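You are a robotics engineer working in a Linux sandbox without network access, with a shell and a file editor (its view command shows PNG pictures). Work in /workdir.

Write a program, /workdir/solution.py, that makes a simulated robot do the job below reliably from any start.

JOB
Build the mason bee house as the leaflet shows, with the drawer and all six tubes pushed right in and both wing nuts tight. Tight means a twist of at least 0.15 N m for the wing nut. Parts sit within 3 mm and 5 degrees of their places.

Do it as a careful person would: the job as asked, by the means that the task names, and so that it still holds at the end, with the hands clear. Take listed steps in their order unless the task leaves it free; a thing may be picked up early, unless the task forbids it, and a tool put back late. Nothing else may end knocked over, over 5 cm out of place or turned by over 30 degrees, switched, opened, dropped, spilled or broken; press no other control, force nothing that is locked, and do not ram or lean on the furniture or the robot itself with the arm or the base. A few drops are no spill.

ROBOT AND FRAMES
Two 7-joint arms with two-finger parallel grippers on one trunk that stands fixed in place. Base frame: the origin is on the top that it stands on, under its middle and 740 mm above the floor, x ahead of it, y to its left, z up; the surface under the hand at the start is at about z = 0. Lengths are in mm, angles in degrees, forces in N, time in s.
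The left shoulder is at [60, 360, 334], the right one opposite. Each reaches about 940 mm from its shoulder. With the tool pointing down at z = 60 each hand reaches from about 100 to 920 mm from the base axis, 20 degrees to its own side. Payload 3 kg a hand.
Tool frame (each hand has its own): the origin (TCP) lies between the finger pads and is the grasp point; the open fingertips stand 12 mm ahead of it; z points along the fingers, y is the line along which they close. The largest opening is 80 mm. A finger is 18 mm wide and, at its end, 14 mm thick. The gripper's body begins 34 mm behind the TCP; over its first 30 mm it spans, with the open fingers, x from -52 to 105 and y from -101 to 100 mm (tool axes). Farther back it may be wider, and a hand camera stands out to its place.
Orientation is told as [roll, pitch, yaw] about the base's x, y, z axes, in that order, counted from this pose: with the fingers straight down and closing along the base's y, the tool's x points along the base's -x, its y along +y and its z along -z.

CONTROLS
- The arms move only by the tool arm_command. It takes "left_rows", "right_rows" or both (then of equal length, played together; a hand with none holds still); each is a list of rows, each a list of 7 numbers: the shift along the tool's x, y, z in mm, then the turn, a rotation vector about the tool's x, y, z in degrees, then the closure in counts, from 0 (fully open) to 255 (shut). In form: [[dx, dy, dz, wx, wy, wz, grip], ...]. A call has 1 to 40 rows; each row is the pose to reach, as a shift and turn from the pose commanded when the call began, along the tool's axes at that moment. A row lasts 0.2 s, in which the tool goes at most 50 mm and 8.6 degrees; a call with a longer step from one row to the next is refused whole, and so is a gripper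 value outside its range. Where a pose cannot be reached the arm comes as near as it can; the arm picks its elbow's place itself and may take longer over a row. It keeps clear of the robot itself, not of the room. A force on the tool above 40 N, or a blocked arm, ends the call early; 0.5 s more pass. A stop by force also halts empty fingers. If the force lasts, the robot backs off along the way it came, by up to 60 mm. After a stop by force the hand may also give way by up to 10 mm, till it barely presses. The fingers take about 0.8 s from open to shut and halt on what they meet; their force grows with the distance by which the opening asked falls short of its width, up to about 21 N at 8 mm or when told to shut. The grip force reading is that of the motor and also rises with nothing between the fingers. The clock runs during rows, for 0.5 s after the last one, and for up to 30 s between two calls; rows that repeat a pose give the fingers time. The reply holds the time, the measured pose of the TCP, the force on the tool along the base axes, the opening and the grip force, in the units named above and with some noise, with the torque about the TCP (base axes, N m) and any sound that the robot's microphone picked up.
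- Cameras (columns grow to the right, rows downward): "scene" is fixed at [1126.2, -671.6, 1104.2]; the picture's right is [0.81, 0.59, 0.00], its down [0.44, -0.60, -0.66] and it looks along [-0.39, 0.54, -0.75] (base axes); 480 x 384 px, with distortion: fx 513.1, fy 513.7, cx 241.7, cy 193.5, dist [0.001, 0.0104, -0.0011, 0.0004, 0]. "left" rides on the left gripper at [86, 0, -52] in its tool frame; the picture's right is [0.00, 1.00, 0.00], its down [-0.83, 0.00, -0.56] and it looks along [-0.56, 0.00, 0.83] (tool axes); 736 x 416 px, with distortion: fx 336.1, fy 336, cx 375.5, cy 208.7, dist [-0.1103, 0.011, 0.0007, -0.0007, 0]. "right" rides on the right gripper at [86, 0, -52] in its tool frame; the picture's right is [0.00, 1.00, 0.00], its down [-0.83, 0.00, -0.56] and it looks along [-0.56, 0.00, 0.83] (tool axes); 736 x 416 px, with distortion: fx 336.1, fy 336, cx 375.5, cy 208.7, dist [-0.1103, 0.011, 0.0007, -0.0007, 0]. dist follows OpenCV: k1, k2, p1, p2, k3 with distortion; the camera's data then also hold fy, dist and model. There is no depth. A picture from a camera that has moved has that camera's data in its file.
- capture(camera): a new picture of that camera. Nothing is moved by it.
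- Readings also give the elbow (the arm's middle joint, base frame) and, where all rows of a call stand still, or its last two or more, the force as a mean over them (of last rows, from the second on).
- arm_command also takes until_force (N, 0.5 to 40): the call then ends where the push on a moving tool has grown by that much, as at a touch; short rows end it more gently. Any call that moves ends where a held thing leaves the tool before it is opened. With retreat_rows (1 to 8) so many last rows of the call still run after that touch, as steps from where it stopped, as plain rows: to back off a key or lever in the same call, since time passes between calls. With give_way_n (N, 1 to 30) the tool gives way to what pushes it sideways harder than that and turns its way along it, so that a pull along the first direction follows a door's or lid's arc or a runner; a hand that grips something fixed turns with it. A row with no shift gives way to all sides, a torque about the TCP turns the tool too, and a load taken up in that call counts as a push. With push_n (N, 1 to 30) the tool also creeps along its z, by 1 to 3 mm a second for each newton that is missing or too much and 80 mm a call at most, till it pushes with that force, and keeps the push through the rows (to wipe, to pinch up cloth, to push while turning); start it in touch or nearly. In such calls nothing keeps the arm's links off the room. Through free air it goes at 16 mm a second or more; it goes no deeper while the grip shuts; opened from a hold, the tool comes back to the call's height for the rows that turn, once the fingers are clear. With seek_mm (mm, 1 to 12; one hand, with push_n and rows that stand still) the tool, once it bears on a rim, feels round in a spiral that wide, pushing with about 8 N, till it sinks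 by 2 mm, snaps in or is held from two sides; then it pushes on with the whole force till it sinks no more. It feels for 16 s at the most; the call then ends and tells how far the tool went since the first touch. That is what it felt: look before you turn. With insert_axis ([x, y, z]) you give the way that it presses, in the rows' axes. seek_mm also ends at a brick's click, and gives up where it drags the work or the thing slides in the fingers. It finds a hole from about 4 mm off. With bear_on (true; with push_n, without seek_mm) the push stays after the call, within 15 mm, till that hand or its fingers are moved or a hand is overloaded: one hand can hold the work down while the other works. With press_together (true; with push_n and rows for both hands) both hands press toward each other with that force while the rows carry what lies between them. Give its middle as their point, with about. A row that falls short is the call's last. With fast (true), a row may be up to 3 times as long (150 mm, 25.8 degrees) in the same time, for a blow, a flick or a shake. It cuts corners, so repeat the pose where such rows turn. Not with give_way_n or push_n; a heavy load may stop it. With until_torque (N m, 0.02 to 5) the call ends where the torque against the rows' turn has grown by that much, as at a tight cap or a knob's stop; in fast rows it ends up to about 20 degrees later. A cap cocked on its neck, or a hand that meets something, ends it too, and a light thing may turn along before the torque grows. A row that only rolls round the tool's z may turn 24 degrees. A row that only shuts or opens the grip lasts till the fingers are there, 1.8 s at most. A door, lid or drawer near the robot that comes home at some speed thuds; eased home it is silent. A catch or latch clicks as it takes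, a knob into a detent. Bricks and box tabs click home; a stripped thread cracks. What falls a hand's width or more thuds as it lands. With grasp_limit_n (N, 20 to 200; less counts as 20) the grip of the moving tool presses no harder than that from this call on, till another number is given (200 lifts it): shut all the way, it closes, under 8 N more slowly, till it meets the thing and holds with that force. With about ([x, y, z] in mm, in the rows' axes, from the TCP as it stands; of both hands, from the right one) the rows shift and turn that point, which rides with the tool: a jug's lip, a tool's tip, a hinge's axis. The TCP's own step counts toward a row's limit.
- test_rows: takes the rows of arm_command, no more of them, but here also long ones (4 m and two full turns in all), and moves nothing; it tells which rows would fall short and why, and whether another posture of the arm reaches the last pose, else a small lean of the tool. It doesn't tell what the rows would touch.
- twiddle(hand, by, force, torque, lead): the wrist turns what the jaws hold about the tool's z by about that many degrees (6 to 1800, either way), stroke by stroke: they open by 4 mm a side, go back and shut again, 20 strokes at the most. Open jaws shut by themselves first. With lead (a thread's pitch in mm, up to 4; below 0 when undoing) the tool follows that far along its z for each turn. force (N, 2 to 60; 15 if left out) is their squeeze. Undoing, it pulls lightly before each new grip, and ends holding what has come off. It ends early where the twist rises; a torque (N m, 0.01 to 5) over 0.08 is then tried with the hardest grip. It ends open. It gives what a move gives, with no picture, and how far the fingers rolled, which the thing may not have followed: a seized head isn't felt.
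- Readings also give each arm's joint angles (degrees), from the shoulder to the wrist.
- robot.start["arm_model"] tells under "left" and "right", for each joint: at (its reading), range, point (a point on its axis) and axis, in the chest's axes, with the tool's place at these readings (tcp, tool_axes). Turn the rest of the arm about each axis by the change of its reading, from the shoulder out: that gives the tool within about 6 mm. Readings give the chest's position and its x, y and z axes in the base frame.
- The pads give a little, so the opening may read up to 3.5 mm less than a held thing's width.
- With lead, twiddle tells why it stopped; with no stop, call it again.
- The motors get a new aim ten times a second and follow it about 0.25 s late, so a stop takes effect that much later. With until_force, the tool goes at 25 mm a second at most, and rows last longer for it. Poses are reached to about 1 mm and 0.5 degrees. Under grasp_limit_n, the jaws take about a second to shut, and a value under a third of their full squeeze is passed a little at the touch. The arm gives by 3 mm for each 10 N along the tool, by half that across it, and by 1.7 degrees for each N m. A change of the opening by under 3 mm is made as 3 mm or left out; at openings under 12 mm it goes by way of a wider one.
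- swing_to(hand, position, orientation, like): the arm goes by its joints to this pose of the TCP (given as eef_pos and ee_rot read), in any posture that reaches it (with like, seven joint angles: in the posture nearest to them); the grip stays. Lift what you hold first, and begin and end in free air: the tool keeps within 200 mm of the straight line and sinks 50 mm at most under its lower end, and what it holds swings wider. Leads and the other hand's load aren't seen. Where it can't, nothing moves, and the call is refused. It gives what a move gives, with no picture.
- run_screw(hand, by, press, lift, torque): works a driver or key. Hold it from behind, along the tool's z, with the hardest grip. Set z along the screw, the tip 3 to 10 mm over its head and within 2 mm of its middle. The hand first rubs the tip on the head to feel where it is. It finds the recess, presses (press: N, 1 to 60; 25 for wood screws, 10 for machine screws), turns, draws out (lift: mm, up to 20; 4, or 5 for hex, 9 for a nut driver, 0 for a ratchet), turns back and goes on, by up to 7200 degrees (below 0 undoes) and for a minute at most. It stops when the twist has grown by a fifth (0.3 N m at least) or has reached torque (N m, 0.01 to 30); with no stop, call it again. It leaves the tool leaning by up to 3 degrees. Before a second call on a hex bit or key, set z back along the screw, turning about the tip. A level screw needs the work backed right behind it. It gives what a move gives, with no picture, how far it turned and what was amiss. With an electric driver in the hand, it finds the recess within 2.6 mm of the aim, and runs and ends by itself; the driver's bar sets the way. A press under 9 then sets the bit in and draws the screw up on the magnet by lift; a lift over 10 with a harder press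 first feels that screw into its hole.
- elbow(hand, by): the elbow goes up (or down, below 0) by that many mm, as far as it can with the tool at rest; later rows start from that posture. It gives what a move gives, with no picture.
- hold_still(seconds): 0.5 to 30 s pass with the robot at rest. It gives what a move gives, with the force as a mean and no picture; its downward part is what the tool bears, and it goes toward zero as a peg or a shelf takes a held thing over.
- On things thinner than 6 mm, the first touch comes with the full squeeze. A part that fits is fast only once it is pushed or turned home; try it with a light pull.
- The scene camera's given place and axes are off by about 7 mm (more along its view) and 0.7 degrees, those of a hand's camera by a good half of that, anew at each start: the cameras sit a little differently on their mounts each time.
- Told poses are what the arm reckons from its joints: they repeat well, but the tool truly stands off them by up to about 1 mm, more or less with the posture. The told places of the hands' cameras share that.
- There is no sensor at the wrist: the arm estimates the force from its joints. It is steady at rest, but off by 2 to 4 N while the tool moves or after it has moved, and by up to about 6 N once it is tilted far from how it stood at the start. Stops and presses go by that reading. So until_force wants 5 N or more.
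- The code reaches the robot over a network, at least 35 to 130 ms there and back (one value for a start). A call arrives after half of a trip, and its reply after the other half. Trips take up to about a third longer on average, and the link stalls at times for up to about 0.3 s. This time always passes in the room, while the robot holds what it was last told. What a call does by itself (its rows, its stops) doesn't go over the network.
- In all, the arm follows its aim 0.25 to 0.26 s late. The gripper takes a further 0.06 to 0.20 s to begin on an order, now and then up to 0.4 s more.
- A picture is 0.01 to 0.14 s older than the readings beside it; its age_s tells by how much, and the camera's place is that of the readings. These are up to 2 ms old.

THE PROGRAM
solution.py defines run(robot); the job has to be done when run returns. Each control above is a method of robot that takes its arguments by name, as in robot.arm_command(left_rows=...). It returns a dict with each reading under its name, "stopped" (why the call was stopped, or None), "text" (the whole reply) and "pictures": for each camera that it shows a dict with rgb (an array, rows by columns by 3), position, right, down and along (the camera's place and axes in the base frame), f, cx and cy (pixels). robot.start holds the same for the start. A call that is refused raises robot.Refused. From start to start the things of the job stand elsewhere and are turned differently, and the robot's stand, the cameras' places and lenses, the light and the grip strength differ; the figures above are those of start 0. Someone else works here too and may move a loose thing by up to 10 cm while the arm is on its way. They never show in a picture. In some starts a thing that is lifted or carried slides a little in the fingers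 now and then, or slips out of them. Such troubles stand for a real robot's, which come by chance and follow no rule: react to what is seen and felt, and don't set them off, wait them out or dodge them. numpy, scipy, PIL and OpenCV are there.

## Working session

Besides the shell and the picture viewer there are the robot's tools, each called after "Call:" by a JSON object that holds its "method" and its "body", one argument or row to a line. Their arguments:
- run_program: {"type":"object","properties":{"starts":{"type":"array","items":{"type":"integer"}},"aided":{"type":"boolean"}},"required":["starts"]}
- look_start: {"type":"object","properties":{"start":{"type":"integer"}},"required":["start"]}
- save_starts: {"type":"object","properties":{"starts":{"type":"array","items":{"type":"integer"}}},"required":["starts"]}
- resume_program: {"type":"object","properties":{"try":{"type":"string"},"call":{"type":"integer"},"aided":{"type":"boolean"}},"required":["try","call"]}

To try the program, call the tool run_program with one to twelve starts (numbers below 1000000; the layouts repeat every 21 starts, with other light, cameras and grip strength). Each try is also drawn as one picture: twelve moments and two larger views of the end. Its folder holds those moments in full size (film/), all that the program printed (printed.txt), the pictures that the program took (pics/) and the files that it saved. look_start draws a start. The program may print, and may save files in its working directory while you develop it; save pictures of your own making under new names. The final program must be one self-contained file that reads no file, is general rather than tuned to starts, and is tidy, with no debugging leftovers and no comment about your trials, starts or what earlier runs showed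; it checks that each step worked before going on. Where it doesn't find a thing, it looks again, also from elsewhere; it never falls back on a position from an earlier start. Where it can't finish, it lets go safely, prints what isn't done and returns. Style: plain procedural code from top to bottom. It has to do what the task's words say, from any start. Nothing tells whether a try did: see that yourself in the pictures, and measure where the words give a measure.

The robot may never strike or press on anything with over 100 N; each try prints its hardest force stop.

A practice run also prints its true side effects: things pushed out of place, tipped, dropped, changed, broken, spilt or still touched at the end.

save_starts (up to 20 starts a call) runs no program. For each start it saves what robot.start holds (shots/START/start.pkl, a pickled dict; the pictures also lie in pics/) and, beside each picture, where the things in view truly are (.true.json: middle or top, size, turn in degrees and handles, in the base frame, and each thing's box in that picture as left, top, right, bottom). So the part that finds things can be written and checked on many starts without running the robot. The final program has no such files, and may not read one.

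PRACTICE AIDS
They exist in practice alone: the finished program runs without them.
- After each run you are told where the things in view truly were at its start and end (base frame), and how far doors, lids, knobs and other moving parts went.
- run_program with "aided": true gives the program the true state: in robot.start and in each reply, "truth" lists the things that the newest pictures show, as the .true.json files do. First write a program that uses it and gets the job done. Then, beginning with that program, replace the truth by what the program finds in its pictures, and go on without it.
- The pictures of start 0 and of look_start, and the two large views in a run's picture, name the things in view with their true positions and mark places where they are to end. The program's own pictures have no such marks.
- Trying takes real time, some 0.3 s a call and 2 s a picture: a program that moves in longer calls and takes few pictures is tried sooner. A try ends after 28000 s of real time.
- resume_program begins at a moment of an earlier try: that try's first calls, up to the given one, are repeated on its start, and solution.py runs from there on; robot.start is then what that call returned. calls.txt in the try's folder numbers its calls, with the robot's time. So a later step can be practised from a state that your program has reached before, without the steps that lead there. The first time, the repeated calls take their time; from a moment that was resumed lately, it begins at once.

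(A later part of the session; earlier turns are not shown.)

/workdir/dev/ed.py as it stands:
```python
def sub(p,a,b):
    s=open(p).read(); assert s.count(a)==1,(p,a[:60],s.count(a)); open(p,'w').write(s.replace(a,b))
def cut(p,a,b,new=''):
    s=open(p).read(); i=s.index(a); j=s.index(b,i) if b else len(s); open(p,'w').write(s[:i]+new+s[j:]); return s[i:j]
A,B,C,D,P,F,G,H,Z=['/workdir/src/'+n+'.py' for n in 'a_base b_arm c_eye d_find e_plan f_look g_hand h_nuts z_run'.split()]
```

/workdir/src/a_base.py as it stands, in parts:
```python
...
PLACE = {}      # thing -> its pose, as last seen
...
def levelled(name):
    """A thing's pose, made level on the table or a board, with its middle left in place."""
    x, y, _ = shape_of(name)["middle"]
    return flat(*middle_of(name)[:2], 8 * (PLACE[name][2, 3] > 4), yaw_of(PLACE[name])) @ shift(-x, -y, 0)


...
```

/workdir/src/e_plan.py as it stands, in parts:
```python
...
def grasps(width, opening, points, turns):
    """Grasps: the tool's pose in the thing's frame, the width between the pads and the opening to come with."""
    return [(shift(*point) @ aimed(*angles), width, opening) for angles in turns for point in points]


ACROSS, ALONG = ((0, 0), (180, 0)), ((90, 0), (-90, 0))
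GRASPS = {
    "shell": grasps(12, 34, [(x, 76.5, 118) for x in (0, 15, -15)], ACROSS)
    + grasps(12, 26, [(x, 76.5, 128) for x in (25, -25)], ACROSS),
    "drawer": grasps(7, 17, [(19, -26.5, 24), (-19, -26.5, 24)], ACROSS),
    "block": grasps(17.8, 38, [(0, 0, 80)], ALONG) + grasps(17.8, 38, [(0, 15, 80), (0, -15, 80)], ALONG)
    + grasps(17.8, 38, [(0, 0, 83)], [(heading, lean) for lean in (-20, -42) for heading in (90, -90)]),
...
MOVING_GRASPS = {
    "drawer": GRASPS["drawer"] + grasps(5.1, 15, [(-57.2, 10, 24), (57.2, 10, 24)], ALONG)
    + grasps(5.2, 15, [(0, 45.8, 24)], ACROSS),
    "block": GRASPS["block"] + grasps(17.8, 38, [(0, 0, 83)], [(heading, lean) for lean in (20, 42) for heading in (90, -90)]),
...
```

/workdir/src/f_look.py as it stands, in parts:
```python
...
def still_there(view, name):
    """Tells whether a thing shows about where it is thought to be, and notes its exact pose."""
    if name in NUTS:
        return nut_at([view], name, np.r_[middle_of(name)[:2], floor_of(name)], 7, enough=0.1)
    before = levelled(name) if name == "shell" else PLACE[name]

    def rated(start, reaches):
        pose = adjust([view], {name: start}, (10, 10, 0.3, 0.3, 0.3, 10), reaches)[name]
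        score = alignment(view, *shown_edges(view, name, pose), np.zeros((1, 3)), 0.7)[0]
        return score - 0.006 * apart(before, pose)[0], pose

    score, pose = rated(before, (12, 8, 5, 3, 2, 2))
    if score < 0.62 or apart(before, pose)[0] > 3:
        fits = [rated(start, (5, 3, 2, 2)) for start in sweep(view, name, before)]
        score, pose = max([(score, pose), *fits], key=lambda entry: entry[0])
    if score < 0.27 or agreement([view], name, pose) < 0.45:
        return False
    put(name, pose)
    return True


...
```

```bash
cd /workdir && python3 - <<'E'
import sys; sys.path.insert(0,'dev')
from ed import *
sub(P,'''    "drawer": grasps(7, 17, [(19, -26.5, 24), (-19, -26.5, 24)], ACROSS),''','''    "drawer": grasps(7, 17, [(19, -26.5, 24)], ACROSS[:1]) + grasps(7, 17, [(-19, -26.5, 24)], ACROSS[1:]),''')
sub(P,'''    "drawer": GRASPS["drawer"] + grasps(5.1, 15, [(-57.2, 10, 24), (57.2, 10, 24)], ALONG)
    + grasps(5.2, 15, [(0, 45.8, 24)], ACROSS),''','''    "drawer": grasps(7, 17, [(19, -26.5, 24), (-19, -26.5, 24)], ACROSS)
    + grasps(5.1, 15, [(-57.2, 10, 24), (57.2, 10, 24)], ALONG) + grasps(5.2, 15, [(0, 45.8, 24)], ACROSS),''')
sub(F,'''    before = levelled(name) if name == "shell" else PLACE[name]
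''','''    before, tilt = (levelled(name), 0.03) if name == "shell" else (PLACE[name], 0.3)
''')
sub(F,"(10, 10, 0.3, 0.3, 0.3, 10), reaches)","(10, 10, 0.3, tilt, tilt, 10), reaches)")
E
for s in 109 110 111; do echo == $s; grep "roll \|seen_on\| r3 \|MARK nut" runs/040_start$s/full.txt | sed 's/   roll /r/; s/ gap / g/; s/ STOP /! /' | cut -c1-75 | tr '\n' ';' | sed 's/MARK[^;]*;/\n/g'; done; grep -h "sound\|micro" runs/040_*/moves.txt | sed 's/.*g[0-9.]* *\[/[/' | cut -c1-120 | sort | uniq -c | sort -rn | head
```

```text
== 109
r180  z165.8 T0.34 g12.7 ;  v102-103 nut 1 r3 (469.2,36.8,152.2|-0.0 -0.0 -0.2) 0.50 0.77;seen_on(right,nut 1) -> True c719;r180  z164.7 T0.04 g12.7 ;r180  z164.7 T0.25 g12.7 ;r180! z164.4 T0.35 g12.7 ;r6  z164.4 T0.28 g12.7 ;r6  z164.4 T0.32 g12.7 ;r6  z164.4 T0.24 g12.7 ;r6  z164.4 T0.03 g12.7 ;r6  z164.3 T0.21 g12.7 ;r6  z164.3 T0.21 g12.7 ;r132  z163.9 T0.15 g12.7 ;r180  z163.2 T0.17 g12.7 ;r180  z164.0 T0.27 g12.7 ;r180  z162.8 T0.21 g12.7 ;r180  z162.4 T0.24 g12.5 ;r180  z161.9 T0.17 g12.5 ;r180  z161.3 T0.22 g12.5 ;r6  z161.9 T0.26 g12.5 ;r174  z161.4 T0.25 g12.2 ;r180  z162.5 T0.24 g11.8 ;r6  z161.6 T0.29 g12.0 ;r174! z161.6 T0.34 g12.2 ;r6  z161.6 T0.49 g12.2 ;r6  z161.6 T0.53 g12.2 ;r6  z161.6 T0.51 g12.2 ;r6  z161.9 T0.83 g12.5 ;  v104-105 nut 1 r3 (468.9,36.8,146.8|0.0 -0.0 148.9) 0.53 0.68;seen_on(right,nut 1) -> True c797;
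r180  z166.8 T0.28 g12.7 ;  v112-113 nut 2 r3 (605.2,37.0,152.4|0.0 0.1 0.4) 0.51 0.77;seen_on(right,nut 2) -> True c865;r180  z165.4 T0.37 g12.7 ;r180! z164.6 T0.32 g12.7 ;r6  z164.6 T0.35 g12.7 ;r6  z164.6 T0.35 g12.7 ;r6  z164.6 T0.41 g12.7 ;r6  z164.6 T0.32 g12.7 ;r6  z164.5 T0.47 g12.7 ;r6  z164.5 T0.23 g12.7 ;r12! z164.5 T0.43 g12.7 ;r180  z164.2 T0.07 g12.7 ;r180  z162.9 T0.22 g12.7 ;r180  z163.6 T0.32 g12.5 ;r6  z163.1 T0.44 g12.5 ;r6  z163.1 T0.32 g12.5 ;r6  z163.1 T0.37 g12.5 ;r6  z163.1 T0.26 g12.5 ;r156  z162.9 T0.30 g12.5 ;r6  z162.3 T0.38 g12.5 ;r6  z162.3 T0.28 g12.5 ;r168  z162.0 T0.34 g12.0 ;r180  z162.2 T0.35 g12.0 ;r6  z161.6 T0.29 g12.0 ;r174  z161.2 T0.46 g12.0 ;r180! z161.4 T0.38 g12.0 ;r6  z161.4 T0.23 g12.0 ;r6  z161.4 T0.36 g12.0 ;r6  z161.4 T0.20 g12.0 ;r6  z161.4 T0.37 g12.0 ;r6  z161.4 T0.28 g12.0 ;r6  z161.2 T0.42 g12.0 ;r6  z161.1 T0.33 g12.0 ;r6  z161.1 T0.36 g12.0 ;r6  z161.1 T0.46 g12.0 ;r6  z161.1 T0.34 g12.0 ;r6  z161.1 T0.36 g12.0 ;r6  z161.1 T0.33 g12.0 ;r6  z161.1 T0.34 g12.0 ;r6  z161.1 T0.49 g12.0 ;  v114-115 nut 2 r3 (605.4,37.2,147.3|0.0 -0.0 151.5) 0.54 0.69;seen_on(right,nut 2) -> True c952;
== 110
r180  z166.2 T0.04 g13.0 ;  v100-101 nut 1 r3 (462.5,38.5,152.5|-0.0 0.0 -1.1) 0.55 0.80;seen_on(right,nut 1) -> True c726;r180  z165.7 T-0.06 g13.0 ;r180  z164.9 T-0.04 g13.0 ;r180  z164.4 T0.03 g13.0 ;r180  z164.0 T-0.15 g13.0 ;r180  z163.2 T-0.06 g13.0 ;r180  z162.9 T0.07 g13.0 ;r180  z163.2 T-0.16 g13.0 ;r180  z163.0 T-0.10 g12.7 ;r180  z161.6 T-0.01 g12.7 ;r180  z161.2 T-0.15 g12.7 ;r180  z161.6 T-0.12 g12.2 ;r180! z161.9 T-0.03 g12.2 ;r6  z161.9 T0.06 g12.2 ;r6  z161.9 T0.21 g12.4 ;r6  z161.9 T0.17 g12.7 ;r6  z161.9 T0.51 g13.0 ;r6  z161.9 T0.43 g14.3 ;  v102-103 nut 1 r3 (461.7,39.2,146.9|0.0 0.0 145.6) 0.55 0.65;seen_on(right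,nut 1) -> True c796;
r180  z166.1 T-0.03 g13.0 ;  v114-115 nut 2 r3 (597.6,39.4,152.3|0.0 0.0 1.3) 0.55 0.78;seen_on(right,nut 2) -> True c895;r180  z165.2 T0.15 g13.0 ;r180  z164.7 T-0.05 g12.7 ;r180  z165.1 T0.00 g12.7 ;r180  z164.0 T0.08 g12.7 ;r180  z163.9 T-0.03 g12.7 ;r180  z162.5 T0.06 g12.7 ;r180  z162.2 T0.10 g12.7 ;r180  z162.1 T-0.12 g12.7 ;r180  z161.2 T-0.18 g12.2 ;r180  z160.9 T-0.11 g12.2 ;r180  z161.2 T-0.08 g12.2 ;r180! z160.8 T0.04 g12.2 ;r6  z160.8 T0.24 g12.2 ;r6  z160.8 T0.17 g12.4 ;r6  z160.8 T0.29 g12.4 ;r6  z160.8 T0.36 g13.0 ;r6  z160.8 T0.52 g13.2 ;r6  z160.8 T0.65 g13.2 ;r6  z160.8 T0.53 g14.6 ;  v116-117 nut 2 r3 (597.9,38.9,146.8|0.0 -0.0 137.0) 0.54 0.64;seen_on(right,nut 2) -> True c967;
== 111
r180  z164.7 T0.11 g12.9 ;  v118-119 nut 1 r3 (425.7,-93.1,151.6|-0.1 0.0 -0.0) 0.52 0.80;seen_on(right,nut 1) -> True c824;r180! z164.8 T0.09 g12.9 ;r6  z164.8 T0.09 g12.9 ;r6  z164.7 T-0.04 g12.9 ;r6  z164.7 T-0.03 g12.9 ;r6  z164.7 T0.06 g12.9 ;r6  z164.7 T-0.02 g12.9 ;r6  z164.7 T-0.03 g12.9 ;r108  z164.4 T0.10 g12.9 ;r180  z164.4 T-0.22 g12.6 ;r180  z163.4 T0.01 g12.6 ;r180  z163.1 T0.09 g12.6 ;r180  z162.3 T0.15 g12.6 ;r180  z161.7 T0.03 g12.6 ;r180  z161.6 T-0.02 g12.6 ;r180! z161.1 T0.28 g12.2 ;r6  z161.1 T0.07 g12.2 ;r6  z161.0 T0.07 g12.2 ;r6  z161.0 T-0.01 g12.2 ;r6  z161.0 T-0.04 g12.2 ;r6  z161.0 T-0.04 g12.2 ;r6  z161.0 T-0.06 g12.2 ;r39  z160.9 T0.16 g12.2 ;r180  z160.9 T-0.02 g12.2 ;r180  z160.3 T-0.00 g12.2 ;r180  z160.8 T-0.15 g12.2 ;r180! z161.5 T0.03 g11.9 ;r6  z161.5 T0.05 g11.9 ;r6  z161.5 T0.19 g11.9 ;r6  z161.5 T0.41 g11.9 ;r6  z161.5 T0.37 g12.2 ;r6  z161.7 T0.51 g12.6 ;r6  z161.7 T0.49 g12.9 ;r6  z161.7 T0.47 g12.9 ;r6  z161.7 T0.46 g12.9 ;  v120-121 nut 1 r3 (425.4,-92.9,146.2|-0.0 -0.0 131.0) 0.56 0.64;seen_on(right,nut 1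) -> True c911;
r180  z164.7 T-0.19 g12.6 ;  v132-133 nut 2 r3 (570.8,-90.5,151.8|0.0 0.0 27.6) 0.58 0.72;seen_on(right,nut 2) -> True c1017;r180! z164.2 T-0.04 g12.6 ;r4  z164.2 T-0.09 g12.6 ;r180  z163.9 T-0.11 g12.6 ;r180! z163.2 T0.11 g12.6 ;r6  z163.2 T0.04 g12.6 ;r6  z163.2 T0.09 g12.6 ;r6  z163.2 T0.06 g12.6 ;r6  z163.2 T0.09 g12.6 ;r6  z163.1 T0.06 g12.6 ;r6  z163.1 T0.09 g12.6 ;r93  z163.0 T-0.07 g12.6 ;r180  z162.2 T-0.03 g12.6 ;r180  z162.2 T0.05 g12.2 ;r180  z161.9 T0.03 g12.2 ;r180  z161.3 T0.10 g12.2 ;r180  z161.4 T0.09 g12.2 ;r180! z160.6 T-0.02 g12.2 ;r6  z160.6 T-0.02 g12.2 ;r6  z160.6 T0.12 g12.2 ;r6  z160.6 T0.10 g12.2 ;r6  z160.6 T0.03 g12.2 ;r180  z159.6 T-0.06 g12.2 ;r180  z160.2 T0.01 g12.2 ;r180! z160.7 T-0.03 g12.2 ;r6  z160.7 T-0.01 g12.2 ;r6  z160.7 T0.31 g12.2 ;r6  z160.7 T0.40 g12.9 ;r6  z160.7 T0.55 g12.9 ;r6  z160.7 T0.54 g12.9 ;r6  z160.7 T0.55 g12.9 ;  v134-135 nut 2 r3 (570.5,-90.7,146.0|0.0 -0.1 158.4) 0.58 0.68;seen_on(right,nut 2) -> True c1100;
```

```bash
cd /workdir && wc -l src/*.py && cat src/h_nuts.py
```

```text
  239 src/a_base.py
  338 src/b_arm.py
  242 src/c_eye.py
  281 src/d_find.py
  346 src/e_plan.py
  186 src/f_look.py
  265 src/g_hand.py
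  202 src/h_nuts.py
   68 src/z_run.py
 2167 total


# ---------------------------------------------------------------- the wing nuts

def clear_site(name):
    """Moves a nut that lies where the house is built to a spot where it can be taken."""
    if name in PLACE and not off_site(name):
        arrange(name, lambda spare: off_site(name) and any(takings(name, nut_grasps(name))))


def clear_for(name):
    """Moves a nut to where it can be taken and stood up once the roof is on."""
    return ((name in PLACE or find_again(name))
            and arrange(name, lambda spare: supposing({"roof": HOMES["roof"]}, 0, plan_standing, name, spare)))


def stand_up(name):
    """Stands a nut on the roof."""
    plan = plan_standing(name)
    if plan is None or not take(plan[0], name, plan[1]):
        return
    hand, grasp, goal = plan
    ledge = inverse(PLACE["roof"]) @ goal
    glide(hand, raised(tool_of(hand), 45), 8)
    if holds(hand) and travel(hand, carried(hand, raised(goal, 30))) and holds(hand):
        if still_there(look(hand), "roof"):
            goal = carried(hand, PLACE["roof"] @ ledge)
            settle(hand, raised(goal, 5))
            glide(hand, raised(goal, -0.5), 1.5, until_force=6)
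            let_go(hand, grasp[2])
    put_back(hand)


def steady(hand, stud, postures):
    """Presses down on the roof with shut fingers and keeps pressing, clear of the other arm's postures."""
    open_to(hand, 0)
    for pose in (pose for spare in (7, 2) for pose in steadyings(hand, stud, postures, spare)):
        if travel(hand, raised(pose, 25)):
            HOLDING.add(hand)
            glide(hand, raised(pose, 5), 10)
            glide(hand, raised(pose, -4), 1.5, until_force=6)
            order("arm_command", **{hand + "_rows": [[0, 0, 0, 0, 0, 0, GRIP[hand]]] * 8},
                  push_n=15, insert_axis=(-tool_of(hand)[2, :3]).tolist(), bear_on=True)
            return


def roll(hand, angle, step=12, **options):
    """Turns the tool about its own axis."""
    rows = [[0, 0, 0, 0, 0, float(angle * share), GRIP[hand]] for share in eased(int(abs(angle) / step) + 2)]
    return order("arm_command", **{hand + "_rows": rows}, **options)


def rolled(hand, start):
    """How far the tool has turned about its own axis from a pose: -90 to 270 degrees."""
    return wrap(yaw_of(inverse(start) @ tool_of(hand)) - 90) + 90


def over(hand, start, stud, height):
    """The tool's pose, turned like the start, that has the held nut's base at a height above a stud's foot."""
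    pose = start.copy()
    pose[:3, 3] = apply(stud, (0, 0, height)) - start[:3, :3] @ HELD[hand][1][:3, 3]
    return pose


def aim_nut(hand, stud):
    """Takes a look at the nut in the hand and at the roof. Gives the stud's pose, or None."""
    view = look(hand)
    if not still_held(view, (0.3, 2, 3, 0.1, 0.1, 3)) or not still_there(view, "roof"):
        return None
    return fit([view], "stud", PLACE["roof"] @ stud, (1, 1, 0.05, 0.1, 0.1, 1), (5, 3, 2, 2))[0]


def set_on(hand, stud, start, postures):
    """Sets the nut in the hand on a stud and gives it the first half turn, while the other hand steadies the house."""
    if not travel(hand, over(hand, start, PLACE["roof"] @ stud, 35)) or aim_nut(hand, stud) is None:
        return False
    steady(other(hand), stud, postures)
    settle(hand, over(hand, start, PLACE["roof"] @ stud, 19))
    seen = aim_nut(hand, stud)
    if seen is None:
        return False
    settle(hand, over(hand, start, seen, 13))
    glide(hand, over(hand, start, seen, 5), 1, until_force=5)
    if (tool_of(hand) @ HELD[hand][1])[2, 3] - seen[2, 3] > 8:
        order("arm_command", **{hand + "_rows": [[0, 0, 0, 0, 0, 0, GRIP[hand]]] * 2}, push_n=6, seek_mm=4)
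    roll(hand, 180, push_n=5)
    name, grasp = HELD.pop(hand)
    put(name, tool_of(hand) @ grasp)
    open_to(hand, 42)
    return True


def seen_on(hand, name, stud, start, height):
    """Looks at a stud from two sides with open fingers. Tells whether the nut is on it, below this height."""
    views = []
    for angle in (180, 0):
        roll(hand, angle - rolled(hand, start), 20)
        views.append(look(hand))
    foot = apply(PLACE["roof"], stud[:3, 3])
    return (nut_at(views, name, foot, 3, range(-2, 10)) and lean_of(PLACE[name]) < 5
            and PLACE[name][2, 3] - foot[2] < height)


def twist_of(hand):
    """The torque against a turn to the right about the tool's axis."""
    return -tool_of(hand)[:3, 2] @ ROBOT["now"][hand + "_wrist_torque"]


def stroke(hand, start):
    """Turns a nut on by half a turn. Tells whether it came tight: the twist stays high, or its wings pry the fingers."""
    open_to(hand, 0)
    loose, careful, strain = gap_of(hand), 0, 0
    for _ in range(35):
        left = 180 - rolled(hand, start)
        if left < 3:
            break
        if careful or twist_of(hand) > 0.3:
            roll(hand, min(6, left))
            careful, strain = max(careful - 1, 0), strain + max(twist_of(hand) - 0.25, 0)
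        elif not roll(hand, left, until_torque=0.3):
            careful = 6
        if strain > 1 or gap_of(hand) > loose + 1.2:
            return True
    return False


def turn_down(hand, name, stud, start):
    """Turns a nut that sits on a stud down till it is tight."""
    if not seen_on(hand, name, stud, start, 9):
        return False
    start, top = start.copy(), apply(PLACE["roof"], stud[:3, 3])[2]
    for count in range(18):
        start[:3, 3] = *PLACE[name][:2, 3], top + max(15, 19 - count / 2)
        glide(hand, start)
        tight = stroke(hand, start)
        open_to(hand, 42)
        if tight:
            return seen_on(hand, name, stud, start, 2)
        roll(hand, -rolled(hand, start), 20)
    return False


def plan_screwing(name, stud):
    """A hand and a grasp for an upright nut, where the turning starts and the arm's postures in it, or None."""
    for spare in (7, 2) if lean_of(PLACE[name]) < 45 else ():
        for hand, grasp, _ in takings(name, hub_grasps(name)):
            plan = without(name, plan_turning, stud, hand, spare)
            if plan:
                return hand, grasp, *plan
    return None


def on_stud(name, stud):
    """Whether a nut sits upright on a stud, below its tip."""
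    x, y, z = apply(inverse(PLACE["roof"] @ stud), PLACE[name][:3, 3])
    return np.hypot(x, y) < 4 and z < 8 and lean_of(PLACE[name]) < 5


def turn_on(name, stud):
    """Turns a nut that already sits on a stud down, with either hand. Tells whether it came tight."""
    for hand in hands_for(name):
        plan = plan_turning(stud, hand, 2)
        if plan:
            open_to(hand, 42)
            if travel(hand, raised(plan[0], 25)):
                steady(other(hand), stud, plan[1])
                return let_off(hand, turn_down(hand, name, stud, plan[0]))
    return False


def let_off(hand, outcome):
    """Takes both hands off the roof, and passes the outcome of their work on."""
    glide(hand, raised(tool_of(hand), 40), 10)
    release(other(hand))
    put_back(hand)
    return outcome


def put_on(name, stud):
    """Takes an upright nut to a stud and turns it down, or stands a lying one up. Tells whether the nut came tight."""
    plan = plan_screwing(name, stud)
    if plan is None:
        if clear_for(name):
            stand_up(name)
        return False
    hand, grasp, start, postures = plan
    if not take(hand, name, grasp):
        return False
    glide(hand, raised(tool_of(hand), 45), 8)
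    return let_off(hand, gap_of(hand) < 15 and set_on(hand, stud, start, postures) and turn_down(hand, name, stud, start))


def screw_on(name, stud):
    """Screws a nut on a stud and tightens it."""
    for _ in range(8):
        if not find_again(name):
            return False
        if turn_on(name, stud) if on_stud(name, stud) else put_on(name, stud):
            FITTED[name] = FITTED["roof"] @ stud @ turn(0, 0, yaw_of(PLACE[name]) - yaw_of(PLACE["roof"]))
            check_house(HANDS[0])
            return True
    return False
```

```bash
cd /workdir && cat src/a_base.py src/b_arm.py
```

```text
"""Builds the mason bee house: drawer, nest block, six tubes, bird guard, roof and two wing nuts.

Things are found in the hand cameras' pictures by fitting edge models of them. Lengths are in mm,
angles in degrees, and poses are 4 x 4 matrices in the base frame unless said otherwise.
"""
from itertools import islice

import cv2
import numpy as np
from scipy.spatial.transform import Rotation

HANDS = ("left", "right")
TUBES = tuple(f"tube {i}" for i in range(1, 7))
NUTS = ("nut 1", "nut 2")
PARTS = ("drawer", "block", *TUBES, "guard", "roof", *NUTS)
BOARDS = ("tube board", "roof board")

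ROBOT = {}      # the robot, its arm models and its newest readings
GRIP = {}       # hand -> closure last asked for
MOUNT = {}      # hand -> correction of its camera's pose on the gripper
WHITE = {}      # hand -> the tint in which its camera shows the table
PLACE = {}      # thing -> its pose, as last seen
HELD = {}       # hand -> (thing, its pose in the tool frame)
TAKEN = {}      # hand -> its pose when it took its load, and the opening it came with
FITTED = {}     # part that is built in -> its pose in the shell's frame
SLOTS = []      # the poses of tubes in their rack
HOLDING = set()     # the hands that hold the house still
BLOCKED = []        # hands and poses that they didn't get to during the present step


# ---------------------------------------------------------------- poses

def shift(x, y, z):
    pose = np.eye(4)
    pose[:3, 3] = x, y, z
    return pose


def turn(x, y, z):
    """The turn by a rotation vector."""
    pose = np.eye(4)
    pose[:3, :3] = cv2.Rodrigues(np.radians(np.array([x, y, z], float)))[0]
    return pose


def flat(x, y, z, yaw):
    return shift(x, y, z) @ turn(0, 0, yaw)


def inverse(pose):
    back = np.eye(4)
    back[:3, :3] = pose[:3, :3].T
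    back[:3, 3] = -pose[:3, 3] @ pose[:3, :3]
    return back


def apply(pose, points):
    return np.asarray(points, float) @ pose[:3, :3].T + pose[:3, 3]


def turn_of(pose):
    return np.degrees(cv2.Rodrigues(np.ascontiguousarray(pose[:3, :3]))[0].ravel())


def yaw_of(pose):
    return np.degrees(np.arctan2(pose[1, 0], pose[0, 0]))


def lean_of(pose):
    return np.degrees(np.arccos(np.clip(pose[2, 2], -1, 1)))


def wrap(angle):
    return (angle + 180) % 360 - 180


def apart(a, b):
    """Distance and angle between two poses."""
    step = inverse(a) @ b
    return np.linalg.norm(step[:3, 3]), np.linalg.norm(turn_of(step))


def between(a, b, share):
    step = inverse(a) @ b
    return a @ shift(*step[:3, 3] * share) @ turn(*turn_of(step) * share)


def raised(pose, by):
    return shift(0, 0, by) @ pose


DOWN = turn(0, 180, 0)


def aimed(heading, lean):
    """The tool's turn with its camera on the heading's side and the fingers leaning that way from straight down."""
    return turn(0, 0, heading + 180) @ turn(0, lean, 0) @ DOWN


# ---------------------------------------------------------------- the things' shapes
# Each stands on z = 0 with its front toward -y. A box is (x0, x1, y0, y1, z0, z1), a ring is
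# (middle, axis, radius), a rod is (middle, axis, radius, half length, radii of bores), and a plate is (outline, half thickness).

def mirrored(boxes):
    return boxes + [(-b[1], -b[0], *b[2:]) for b in boxes]


def in_boxes(points, boxes):
    return ((points[:, None] > boxes[:, :, 0]) & (points[:, None] < boxes[:, :, 1])).all(2).any(1)


def box_edges(boxes, step):
    """Points on the edges of a body made of boxes, and the edges' directions."""
    points, ways = [np.zeros((0, 3))], [np.zeros((0, 3))]
    for box in boxes:
        for axis in range(3):
            u, v = (axis + 1) % 3, (axis + 2) % 3
            length = box[axis, 1] - box[axis, 0] - 2
            count = int(length // step)
            for corner in np.ndindex(2, 2):
                edge = np.zeros((count, 3))
                edge[:, axis] = box[axis, 0] + 1 + (np.arange(count) + 0.5) * length / max(count, 1)
                edge[:, u], edge[:, v] = box[u, corner[0]], box[v, corner[1]]
                solid = sum(in_boxes(edge + a * np.eye(3)[u] + b * np.eye(3)[v], boxes).astype(int)
                            for a in (-0.2, 0.2) for b in (-0.2, 0.2))
                points.append(edge[solid % 2 == 1])
                ways.append(np.tile(np.eye(3)[axis], (len(points[-1]), 1)))
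    return np.vstack(points), np.vstack(ways)


def ring_edges(middle, axis, radius, count=16):
    angle = np.arange(count) * 2 * np.pi / count
    u, v = np.eye(3)[(axis + 1) % 3], np.eye(3)[(axis + 2) % 3]
    out = np.outer(np.cos(angle), u) + np.outer(np.sin(angle), v)
    return np.array(middle) + radius * out, np.cross(np.eye(3)[axis], out)


def line_edges(corners, step):
    corners = np.array(corners, float)
    points, ways = [], []
    for a, b in zip(corners, corners[1:]):
        length = np.linalg.norm(b - a)
        count = max(1, int(length // step))
        points.append(a + np.outer((np.arange(count) + 0.5) / count, b - a))
        ways.append(np.tile((b - a) / length, (count, 1)))
    return np.vstack(points), np.vstack(ways)


def skin(boxes, step):
    """Points all over the faces of boxes."""
    points = []
    for box in np.array(boxes, float).reshape(-1, 3, 2):
        grid = np.meshgrid(*[np.linspace(a, b, int(np.ceil((b - a) / step)) + 1) for a, b in box])
        grid = np.stack(grid, -1).reshape(-1, 3)
        points.append(grid[((grid == box[:, 0]) | (grid == box[:, 1])).any(1)])
    return np.vstack(points)


def shape(boxes=(), rings=(), rods=(), lines=(), plates=(), bulk=(), core=(), step=4):
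    """Boxes, rings, rods, lines and plates give a thing's edges. Boxes and core hide them; boxes and bulk take up room."""
    boxes = np.array(boxes, float).reshape(-1, 3, 2)
    solid = np.vstack([boxes, np.array(bulk, float).reshape(-1, 3, 2)])
    edges = [box_edges(boxes, step)] + [ring_edges(*r) for r in rings] + [line_edges(c, step) for c in lines]
    low, high = solid[:, :, 0].min(0), solid[:, :, 1].max(0)
    return {"boxes": boxes, "solid": solid, "core": np.vstack([boxes, np.array(core, float).reshape(-1, 3, 2)]),
            "rods": rods, "plates": [(*line_edges(c, step), half) for c, half in plates],
            "low": low, "high": high, "middle": (low + high) / 2,
            "points": np.vstack([e[0] for e in edges]), "ways": np.vstack([e[1] for e in edges]),
            "skin": skin(solid, 15)}


HOLES = [(x, -50, z) for z in (18, 48) for x in (-34, 0, 34)]
WING = [(6.5, 0, 2.4), (12, 0, 3.8), (16, 0, 11), (16.7, 0, 13.4), (15.4, 0, 16), (12.8, 0, 17), (10.3, 0, 15.6),
        (6.2, 0, 9.5)]
PAD = [((9, 49.15, -5), (9, 49.15, 8)), ((9, 42.5, 9.25), (9, 48, 9.25)),
       ((6, 47.4, -6.5), (-5, 47.4, -6.5)), ((-6.75, 42, -6.5), (-6.75, 46.5, -6.5))]
SHAPES = {
    "pads": shape(lines=[np.multiply(line, (1, side, 1)) for line in PAD for side in (-1, 1)],
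                  bulk=[(-9, 9, -49, 49, -7, 9)], step=0.6),
    "shell": shape(
        boxes=[(-75, 75, 70.5, 82.5, 0, 135), (-61.2, 61.2, -82.5, 70.5, 0, 11.5), (-61.2, 61.2, -82.5, 70.5, 40, 47.5),
               (-61.2, 61.2, -38, -32.2, 47.5, 52.5)]
        + mirrored([(67.2, 75, -82.5, 70.5, 0, 135), (61.2, 67.2, -82.5, 70.5, 0, 47.5),
                    (61.2, 67.2, -82.5, -75.5, 47.5, 135), (61.2, 67.2, -68, 70.5, 47.5, 135)]),
        bulk=mirrored([(65, 71, -9, -3, 135, 156)])),
    "drawer": shape(
        boxes=[(-59.7, 59.7, -30, -23, 0, 25.6), (-59.7, 59.7, 43.2, 48.4, 0, 23.8), (-54.6, 54.6, -23, 43.2, 0, 4),
               (-7, 7, -48.5, -30, 6.5, 19.5)] + mirrored([(54.6, 59.7, -23, 43.2, 0, 23.8)]), step=3),
    "block": shape(boxes=[(-59.8, 59.8, -50, 50, 0, 66), (-8.9, 8.9, -34.3, 34.3, 66, 83.2)],
                   rings=[(hole, 1, 6.85) for hole in HOLES], step=3),
    "tube": shape(rods=[((0, 0, 0), 1, 6.5, 60, ())], bulk=[(-6.5, 6.5, -60, 60, -6.5, 6.5)]),
    "guard": shape(boxes=[(-66, 66, -3, 3, 0, 9), (-66, 66, -3, 3, 78, 87)] + mirrored([(57, 66, -3, 3, 9, 78)]), step=3),
    "roof": shape(boxes=[(-90, 90, -95, 95, 0, 10), (-10, 10, -95, 95, 10, 25.5)],
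                  rings=[((x, 0, 10), 2, 4) for x in (-68, 68)]),
    "nut": shape(rods=[((0, 0, 4.6), 2, 6.8, 4.6, (3.2,))],
                 plates=[(WING, 1.7), ([(-x, y, z) for x, y, z in WING[::-1]], 1.7)],
                 bulk=[(-7, 7, -7, 7, 0, 9.2), (-16.7, 16.7, -2, 2, 3, 17)], step=1.2,
                 core=[(-a, a, -b, b, 0, 9.2) for a, b in ((6.3, 2.5), (4.8, 4.8), (2.5, 6.3))]
                 + mirrored([(x, x + 5, -1.7, 1.7, z, z + 5.5) for x, z in ((7, 4), (8.7, 7.5), (10.6, 10.4))])),
    "stud": shape(rods=[((0, 0, 5), 2, 3, 5, ())], bulk=[(-3, 3, -3, 3, 0, 10)], step=1),
    "stand": shape(bulk=mirrored([(33, 57, -11, 11, 0, 18)])),
    "rack": shape(bulk=[(-96, 96, y - 4, y + 4, 8, 22) for y in (-128, -48)]),
    "tube board": shape(boxes=[(-105, 105, -155, 155, 0, 7.5)], step=6),
    "roof board": shape(boxes=[(-120, 120, -160, 160, 0, 7.5)], step=6),
    "leaflet": shape(lines=[[(-200, 0, z), (200, 0, z)] for z in (0, 99, 190)]
                     + [[(68, 0, 14), (132, 0, 14), (132, 0, 85), (68, 0, 85), (68, 0, 14)]],
                     bulk=[(-212, 212, 0, 60, 0, 302)], step=6),
}


def kind_of(name):
    return name.rstrip("0123456789 ")


def shape_of(name):
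    return SHAPES[kind_of(name)]


def middle_of(name):
    return apply(PLACE[name], shape_of(name)["middle"])


def levelled(name):
    """A thing's pose, made level on the table or a board, with its middle left in place."""
    x, y, _ = shape_of(name)["middle"]
    return flat(*middle_of(name)[:2], 8 * (PLACE[name][2, 3] > 4), yaw_of(PLACE[name])) @ shift(-x, -y, 0)


def finger_boxes(gap):
    """The two fingers in the tool frame, as steps from the tips to the gripper's body."""
    steps = [(9, 0, 13.5, -6, 12), (10, 0, 19, -13, -6), (10, 5, 24, -20, -13), (11, 6, 28, -34, -20)]
    boxes = [(-w, w, gap / 2 + a, gap / 2 + b, z0, z1) for w, a, b, z0, z1 in steps]
    return np.array(boxes + [(b[0], b[1], -b[3], -b[2], b[4], b[5]) for b in boxes], float).reshape(-1, 3, 2)


HAND_SKIN = np.vstack([
    skin([(-19, 19, -102, 102, -108, -34), (-55, -19, -18, 18, -84, -44), (-25, 25, -98, 98, -152, -112)], 11),
    apply(shift(92, 0, -65) @ turn(0, -34, 0), skin([(-14, 14, -15, 15, -13, 13)], 10)),
    line_edges([(25, 0, -88), (80, 0, -68)], 8)[0]])


# ---------------------------------------------------------------- reach and clearance

def tool_of(hand):
    now = ROBOT["now"]
    pose = shift(*now[hand + "_eef_pos"])
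    pose[:3, :3] = Rotation.from_euler("xyz", now[hand + "_ee_rot"], degrees=True).as_matrix()
    return pose @ DOWN


def joints_of(hand):
    return np.array(ROBOT["now"][hand + "_joint angles"])


def gap_of(hand):
    return ROBOT["now"][hand + "_finger_gap"]


def read_arm(start, hand):
    model = start["arm_model"][hand]
    chest = shift(*start["chest position"])
    chest[:3, :3] = np.array(start["chest axes"]).T
    tool = shift(*model["tcp"])
    tool[:3, :3] = Rotation.from_matrix(np.array(model["tool_axes"]).T).as_matrix()
    axes = np.array(model["axis"]) @ chest[:3, :3].T
    return {"at": np.array(model["at"]), "range": np.array(model["range"]), "tool": chest @ tool,
            "points": apply(chest, model["point"]), "axes": axes / np.linalg.norm(axes, axis=1)[:, None]}


def forward(hand, joints):
    """The tool's pose, and a point and the axis of each joint."""
    arm = ROBOT[hand]
    spin, move = np.eye(3), np.zeros(3)
    points, axes = np.zeros((7, 3)), np.zeros((7, 3))
    for i, angle in enumerate(np.radians(joints - arm["at"])):
        points[i], axes[i] = spin @ arm["points"][i] + move, spin @ arm["axes"][i]
        spin = spin @ cv2.Rodrigues(arm["axes"][i] * angle)[0]
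        move = points[i] - spin @ arm["points"][i]
    pose = shift(*move)
    pose[:3, :3] = spin
    return pose @ arm["tool"], points, axes


def first_guess(hand, pose):
    """The start's posture, with the shoulder and the last joint turned toward the pose."""
    arm = ROBOT[hand]
    joints = arm["at"].copy()
    have, want = arm["tool"][:3, 3] - arm["points"][0], apply(pose, (0, 0, -200)) - arm["points"][0]
    joints[0] += arm["axes"][0][2] * wrap(np.degrees(np.arctan2(want[1], want[0]) - np.arctan2(have[1], have[0])))
    tool, _, axes = forward(hand, joints)
    step = inverse(tool) @ pose
    twist = np.degrees(np.arctan2(step[1, 0] - step[0, 1], step[0, 0] + step[1, 1]))
    joints[6] += twist * np.sign(axes[6] @ tool[:3, 2])
    return joints


def solve(hand, pose, seed=None, spare=5):
    """Joint angles that reach the pose and keep off their limits, or None. With a seed, those next to it."""
    limits = ROBOT[hand]["range"] + [spare, -spare]
    limits[3] = 30 + 2 * spare, limits[3, 1] + 0.7 * spare
    joints = first_guess(hand, pose) if seed is None else seed.copy()
    for round_ in range(40):
        if seed is None:
            joints[6] = limits[6].mean() + wrap(joints[6] - limits[6].mean())
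        tool, points, axes = forward(hand, joints)
        error = np.r_[(pose[:3, 3] - tool[:3, 3]) / 300, np.radians(turn_of(pose @ inverse(tool)))]
        size = np.linalg.norm(error)
        if size < 0.001 and (seed is not None or round_ > 5):
            return joints if ((joints >= limits[:, 0]) & (joints <= limits[:, 1])).all() else None
        if round_ > 16 and size > 0.04:
            break
        slope = np.vstack([np.cross(axes, tool[:3, 3] - points).T / 300, axes.T])
        undo = slope.T @ np.linalg.inv(slope @ slope.T + 0.001 * np.eye(6))
        step = undo @ error * min(1, 0.5 / max(size, 1e-9))
        if seed is None and round_ < 8:
            wish = np.radians(np.clip(joints, limits[:, 0] + 20, limits[:, 1] - 20) - joints)
            wish[2] -= np.radians(joints[2])
            step += 0.7 * (wish - undo @ (slope @ wish))
        joints = joints + np.degrees(step) * min(1, 0.6 / max(np.abs(step).max(), 1e-9))
    return None


def arm_balls(hand, joints):
    """Balls that cover the wrist and the forearm, and their radii."""
    tool, points, _ = forward(hand, joints)
    head = apply(tool, [(0, 0, -140), (0, 0, -190), (0, 0, -235)])
    link = [(head[2] + points[4]) / 2] + [points[4] + (points[3] - points[4]) * s for s in np.linspace(0, 1, 7)]
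    return np.vstack([head, link]), np.array([50, 52, 55, 62] + [78] * 7, float)


def body_balls(hand, joints):
    """Balls that cover a whole arm with its hand, and their radii."""
    tool, points, _ = forward(hand, joints)
    balls, radii = arm_balls(hand, joints)
    palm = apply(tool, [(0, -70, -70), (0, 0, -70), (0, 70, -70), (90, 0, -65), (0, 0, -10)])
    upper = [points[0] + (points[2] - points[0]) * s for s in (0, 0.5, 1)]
    post = [points[0] - (0, 0, down) for down in (100, 200, 300)]
    return np.vstack([balls, palm, upper, post]), np.r_[radii, 55, 58, 55, 28, 45, 105, 85, 85, 80, 75, 85]


def distances(points, skip=()):
    """How far each point is from the nearest thing that stands about, up to 120 mm."""
    nearest = np.full(len(points), 120.0)
    for name, pose in PLACE.items():
        if name in skip:
            continue
        model = shape_of(name)
        local = apply(inverse(pose), points)
        close = (np.maximum(model["low"] - local, local - model["high"]).max(1) < nearest).nonzero()[0]
        if len(close):
            out = np.maximum(model["solid"][:, :, 0] - local[close, None], local[close, None] - model["solid"][:, :, 1])
            nearest[close] = np.minimum(nearest[close], np.linalg.norm(np.maximum(out, 0), axis=2).min(1))
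    return nearest


def hand_room(pose, gap, touch=()):
    """The room round the gripper. The fingers need a third as much, and none from the things named in touch."""
    body, fingers = apply(pose, HAND_SKIN), apply(pose, skin(finger_boxes(gap), 10))
    return min(distances(body).min(), body[:, 2].min(), 3 * distances(fingers, touch).min(), 3 * fingers[:, 2].min())


def arm_room(hand, joints, other_joints):
    """The room between this arm and the things, the table, the trunk and the other arm."""
    balls, radii = arm_balls(hand, joints)
    mine, my_radii = body_balls(hand, joints)
    others, their_radii = body_balls(other(hand), other_joints)
    spans = np.linalg.norm(mine[:, None] - others, axis=2) - my_radii[:, None] - their_radii
    trunk = np.linalg.norm(mine[:, :2], axis=1) - my_radii - 85
    return min((np.minimum(distances(balls), balls[:, 2]) - radii).min(), spans.min(), trunk.min())


def load_room(name, pose, touch=()):
    return distances(apply(pose, shape_of(name)["skin"]), (name, *touch)).min()


def other(hand):
    return HANDS[1 - HANDS.index(hand)]


def busy(hand):
    return hand in HELD or hand in HOLDING


def passable(hand, poses, gap, touch=(), spare=5, room=3, other_joints=None):
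    """Whether the arm can pass through some poses, with so many degrees to spare in its joints."""
    if other_joints is None:
        other_joints = joints_of(other(hand)) if busy(other(hand)) else ROBOT[other(hand)]["parked"]
    if any(who == hand and np.less(apart(pose, missed), (30, 8)).all() for who, missed in BLOCKED for pose in poses):
        return False
    if any(hand_room(pose, gap, touch) < room for pose in poses[::-1]):
        return False
    joints = None
    for pose in poses:
        joints = solve(hand, pose, joints, spare)
        if joints is None or arm_room(hand, joints, other_joints) < spare:
            return False
    return True


# ---------------------------------------------------------------- moving

def order(control, **arguments):
    """Calls a control, keeps its readings, and tells whether it ran to its end. A refusal gives None."""
    try:
        ROBOT["now"] = getattr(ROBOT["robot"], control)(**arguments)
    except ROBOT["robot"].Refused:
        return None
    return not ROBOT["now"]["stopped"]


def play(hand, poses, **options):
    base = tool_of(hand)
    count = 40 if max(apart(base, pose)[1] for pose in poses) < 150 else 18
    for first in range(0, len(poses), count):
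        steps = [inverse(base) @ pose for pose in poses[first:first + count]]
        rows = [[*map(float, np.r_[step[:3, 3], turn_of(step)]), GRIP[hand]] for step in steps]
        if not order("arm_command", **{hand + "_rows": rows}, **options):
            return False
        base = base @ steps[-1]
    return True


def eased(count):
    """Shares of a way that begin and end at half speed."""
    steps = np.minimum(np.minimum(np.arange(count) + 1, count - np.arange(count)), 2)
    return np.cumsum(steps) / steps.sum()


def glide(hand, goal, step=30, **options):
    """Goes straight to a pose, by so many mm a row at most."""
    start = tool_of(hand)
    length, angle = apart(start, goal)
    rows = max(length / step, angle / 7, 0.1)
    return play(hand, [between(start, goal, s) for s in eased(int(np.ceil(rows)) + (rows > 0.5))], **options)


def settle(hand, goal, step=10):
    """Goes to a pose in free air and takes out what is left of the arm's lag."""
    for _ in range(3):
        length, angle = apart(tool_of(hand), goal)
        if length < 0.2 and angle < 0.15:
            break
        if not glide(hand, goal, step):
            return False
        order("hold_still", seconds=0.5)
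    return True


def open_to(hand, gap):
    GRIP[hand] = int(round(255 * (1 - gap / 80)))
    order("arm_command", **{hand + "_rows": [[0, 0, 0, 0, 0, 0, GRIP[hand]]]})


def way_room(hand, joints):
    """The least room that the hand, the arm and what is carried have in a posture."""
    tool = forward(hand, joints)[0]
    room = min(hand_room(tool, gap_of(hand)), arm_room(hand, joints, joints_of(other(hand))) + 15)
    if hand in HELD:
        name, grasp = HELD[hand]
        points = apply(tool @ grasp, shape_of(name)["skin"])
        room = min(room, distances(points).min(), points[:, 2].min())
    return room


def follow(hand, start, goal, joints):
    """The joint angles along a straight way, or None if the arm can't follow it."""
    length, angle = apart(start, goal)
    stops = []
    for share in np.linspace(0, 1, int(max(length / 15, angle / 7)) + 2):
        joints = solve(hand, between(start, goal, share), joints, spare=1)
        if joints is None:
            return None
        stops.append(joints)
    return stops


def swing(hand, pose, joints):
    angles = Rotation.from_matrix((pose @ inverse(DOWN))[:3, :3]).as_euler("xyz", degrees=True)
    done = order("swing_to", hand=hand, position=pose[:3, 3].tolist(), orientation=angles.tolist(), like=joints.tolist())
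    if done is not None:
        return done
    start = joints_of(hand)
    count = int(np.abs(joints - start).sum() / 6) + 3
    return play(hand, [forward(hand, start + (joints - start) * s)[0] for s in eased(count)]) and glide(hand, pose)


def rise(hand, pose, joints, height, need):
    """The pose and the joint angles that the hand gets to by going straight up, to a height at the most."""
    while pose[2, 3] < height - 5:
        above = raised(pose, min(25, height - pose[2, 3]))
        higher = solve(hand, above, joints, spare=1)
        if higher is None or way_room(hand, higher) < need:
            break
        pose, joints = above, higher
    return pose, joints


def roomy(hand, stops, least, gain):
    """Whether the arm has room in a row of postures. Next to its ends less will do."""
    ramp = np.arange(len(stops)) * gain - 4
    needs = np.minimum(np.minimum(way_room(hand, stops[0]) + ramp, way_room(hand, stops[-1]) + ramp[::-1]), 25)
    return all(way_room(hand, stops[i]) >= max(needs[i], least) for i in np.argsort(np.arange(len(stops)) % 4))


def escape(hand, pose, joints):
    """A pose next to a cramped one that has more room and a straight way to it, and its joint angles."""
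    best, now = (pose, joints), way_room(hand, joints)
    ways = [-pose[:3, 2]] + [apply(turn(0, 0, angle), (1, 0, up)) for angle in range(0, 360, 45) for up in (0, 1)]
    for way in ways if now < 25 else ():
        goal = shift(*50 * way / np.linalg.norm(way)) @ pose
        stops = follow(hand, pose, goal, joints)
        if stops and min(way_room(hand, stop) for stop in stops) > now - 2 and way_room(hand, stops[-1]) > way_room(hand, best[1]):
            best = goal, stops[-1]
    return best


def route(hand, start, now, goal, joints, asides):
    """A clear way between two poses with their joint angles, or None: straight if it can be, else up, round and down.

    Each leg is a pose, with the joint angles to swing to or None for a straight leg.
    """
    need = min(20, way_room(hand, now) - 2, way_room(hand, joints) - 2)
    stops = follow(hand, start, goal, now)
    if stops and (len(stops) < 8 or np.abs(stops[-1] - joints).max() < 12) and roomy(hand, stops, need, 1.5):
        return [(goal, None)]
    ends = [(*rise(hand, start, now, height, need), *rise(hand, goal, joints, height, need))
            for height in (0, 130, 180, 230, 280, 340, 400)]
    limits = ROBOT[hand]["range"] + [4, -4]
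    for aside in asides:
        for arch in (0, 12, 25, 40):
            detour = np.array([aside, -arch, 0, -arch / 2, 0, 1.5 * arch, 0])
            for first, a, last, b in ends:
                vias = [np.clip(via + detour, *limits.T) for via in (a, b) if detour.any()]
                legs = sorted(zip([a] + vias, vias + [b]), key=lambda leg: np.abs(leg[0] - leg[1]).max())
                if (min(way_room(hand, a), way_room(hand, b)) >= (10 if vias else 25)
                        and all(roomy(hand, np.linspace(p, q, int(np.abs(q - p).max() / 4) + 3), 8, 0.7) for p, q in legs)):
                    return ([(first, None)] * (first is not start) + [(forward(hand, via)[0], via) for via in vias]
                            + [(last, b)] + [(goal, None)] * (last is not goal))
    return None


def way_to(hand, goal):
    """The legs of a clear way to a pose, if need be out of a cramped spot and into one. None if there is no way."""
    joints = solve(hand, goal, spare=2)
    if joints is None or arm_room(hand, joints, joints_of(other(hand))) < -4:
        return None
    legs = route(hand, tool_of(hand), joints_of(hand), goal, joints, (0,))
    if legs is None:
        first, last = escape(hand, tool_of(hand), joints_of(hand)), escape(hand, goal, joints)
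        legs = route(hand, *first, *last, (0, -20, 20, -40))
        legs = legs and [(first[0], None), *legs] + [(goal, None)] * (last[0] is not goal)
    return legs


def travel(hand, goal):
    """Takes the hand to a pose by a clear way, and tells whether it got there. An idle hand makes way."""
    if goal is not PARKED[hand] and not busy(other(hand)):
        park(other(hand))
    legs = way_to(hand, goal)
    if legs and not all(glide(hand, pose) if joints is None else swing(hand, pose, joints) for pose, joints in legs):
        return False
    return arrived(hand, goal)


def arrived(hand, goal, slack=6):
    """Whether the hand is at a pose. If not, the pose is shunned for the rest of the step."""
    there = all(np.less(apart(tool_of(hand), goal), (slack, 4)))
    if not there:
        BLOCKED.append((hand, goal))
    return there


PARKED = {"left": shift(400, 450, 420) @ DOWN, "right": shift(400, -450, 420) @ DOWN}


def park(hand):
    return apart(tool_of(hand), PARKED[hand])[0] < 10 or travel(hand, PARKED[hand])
```

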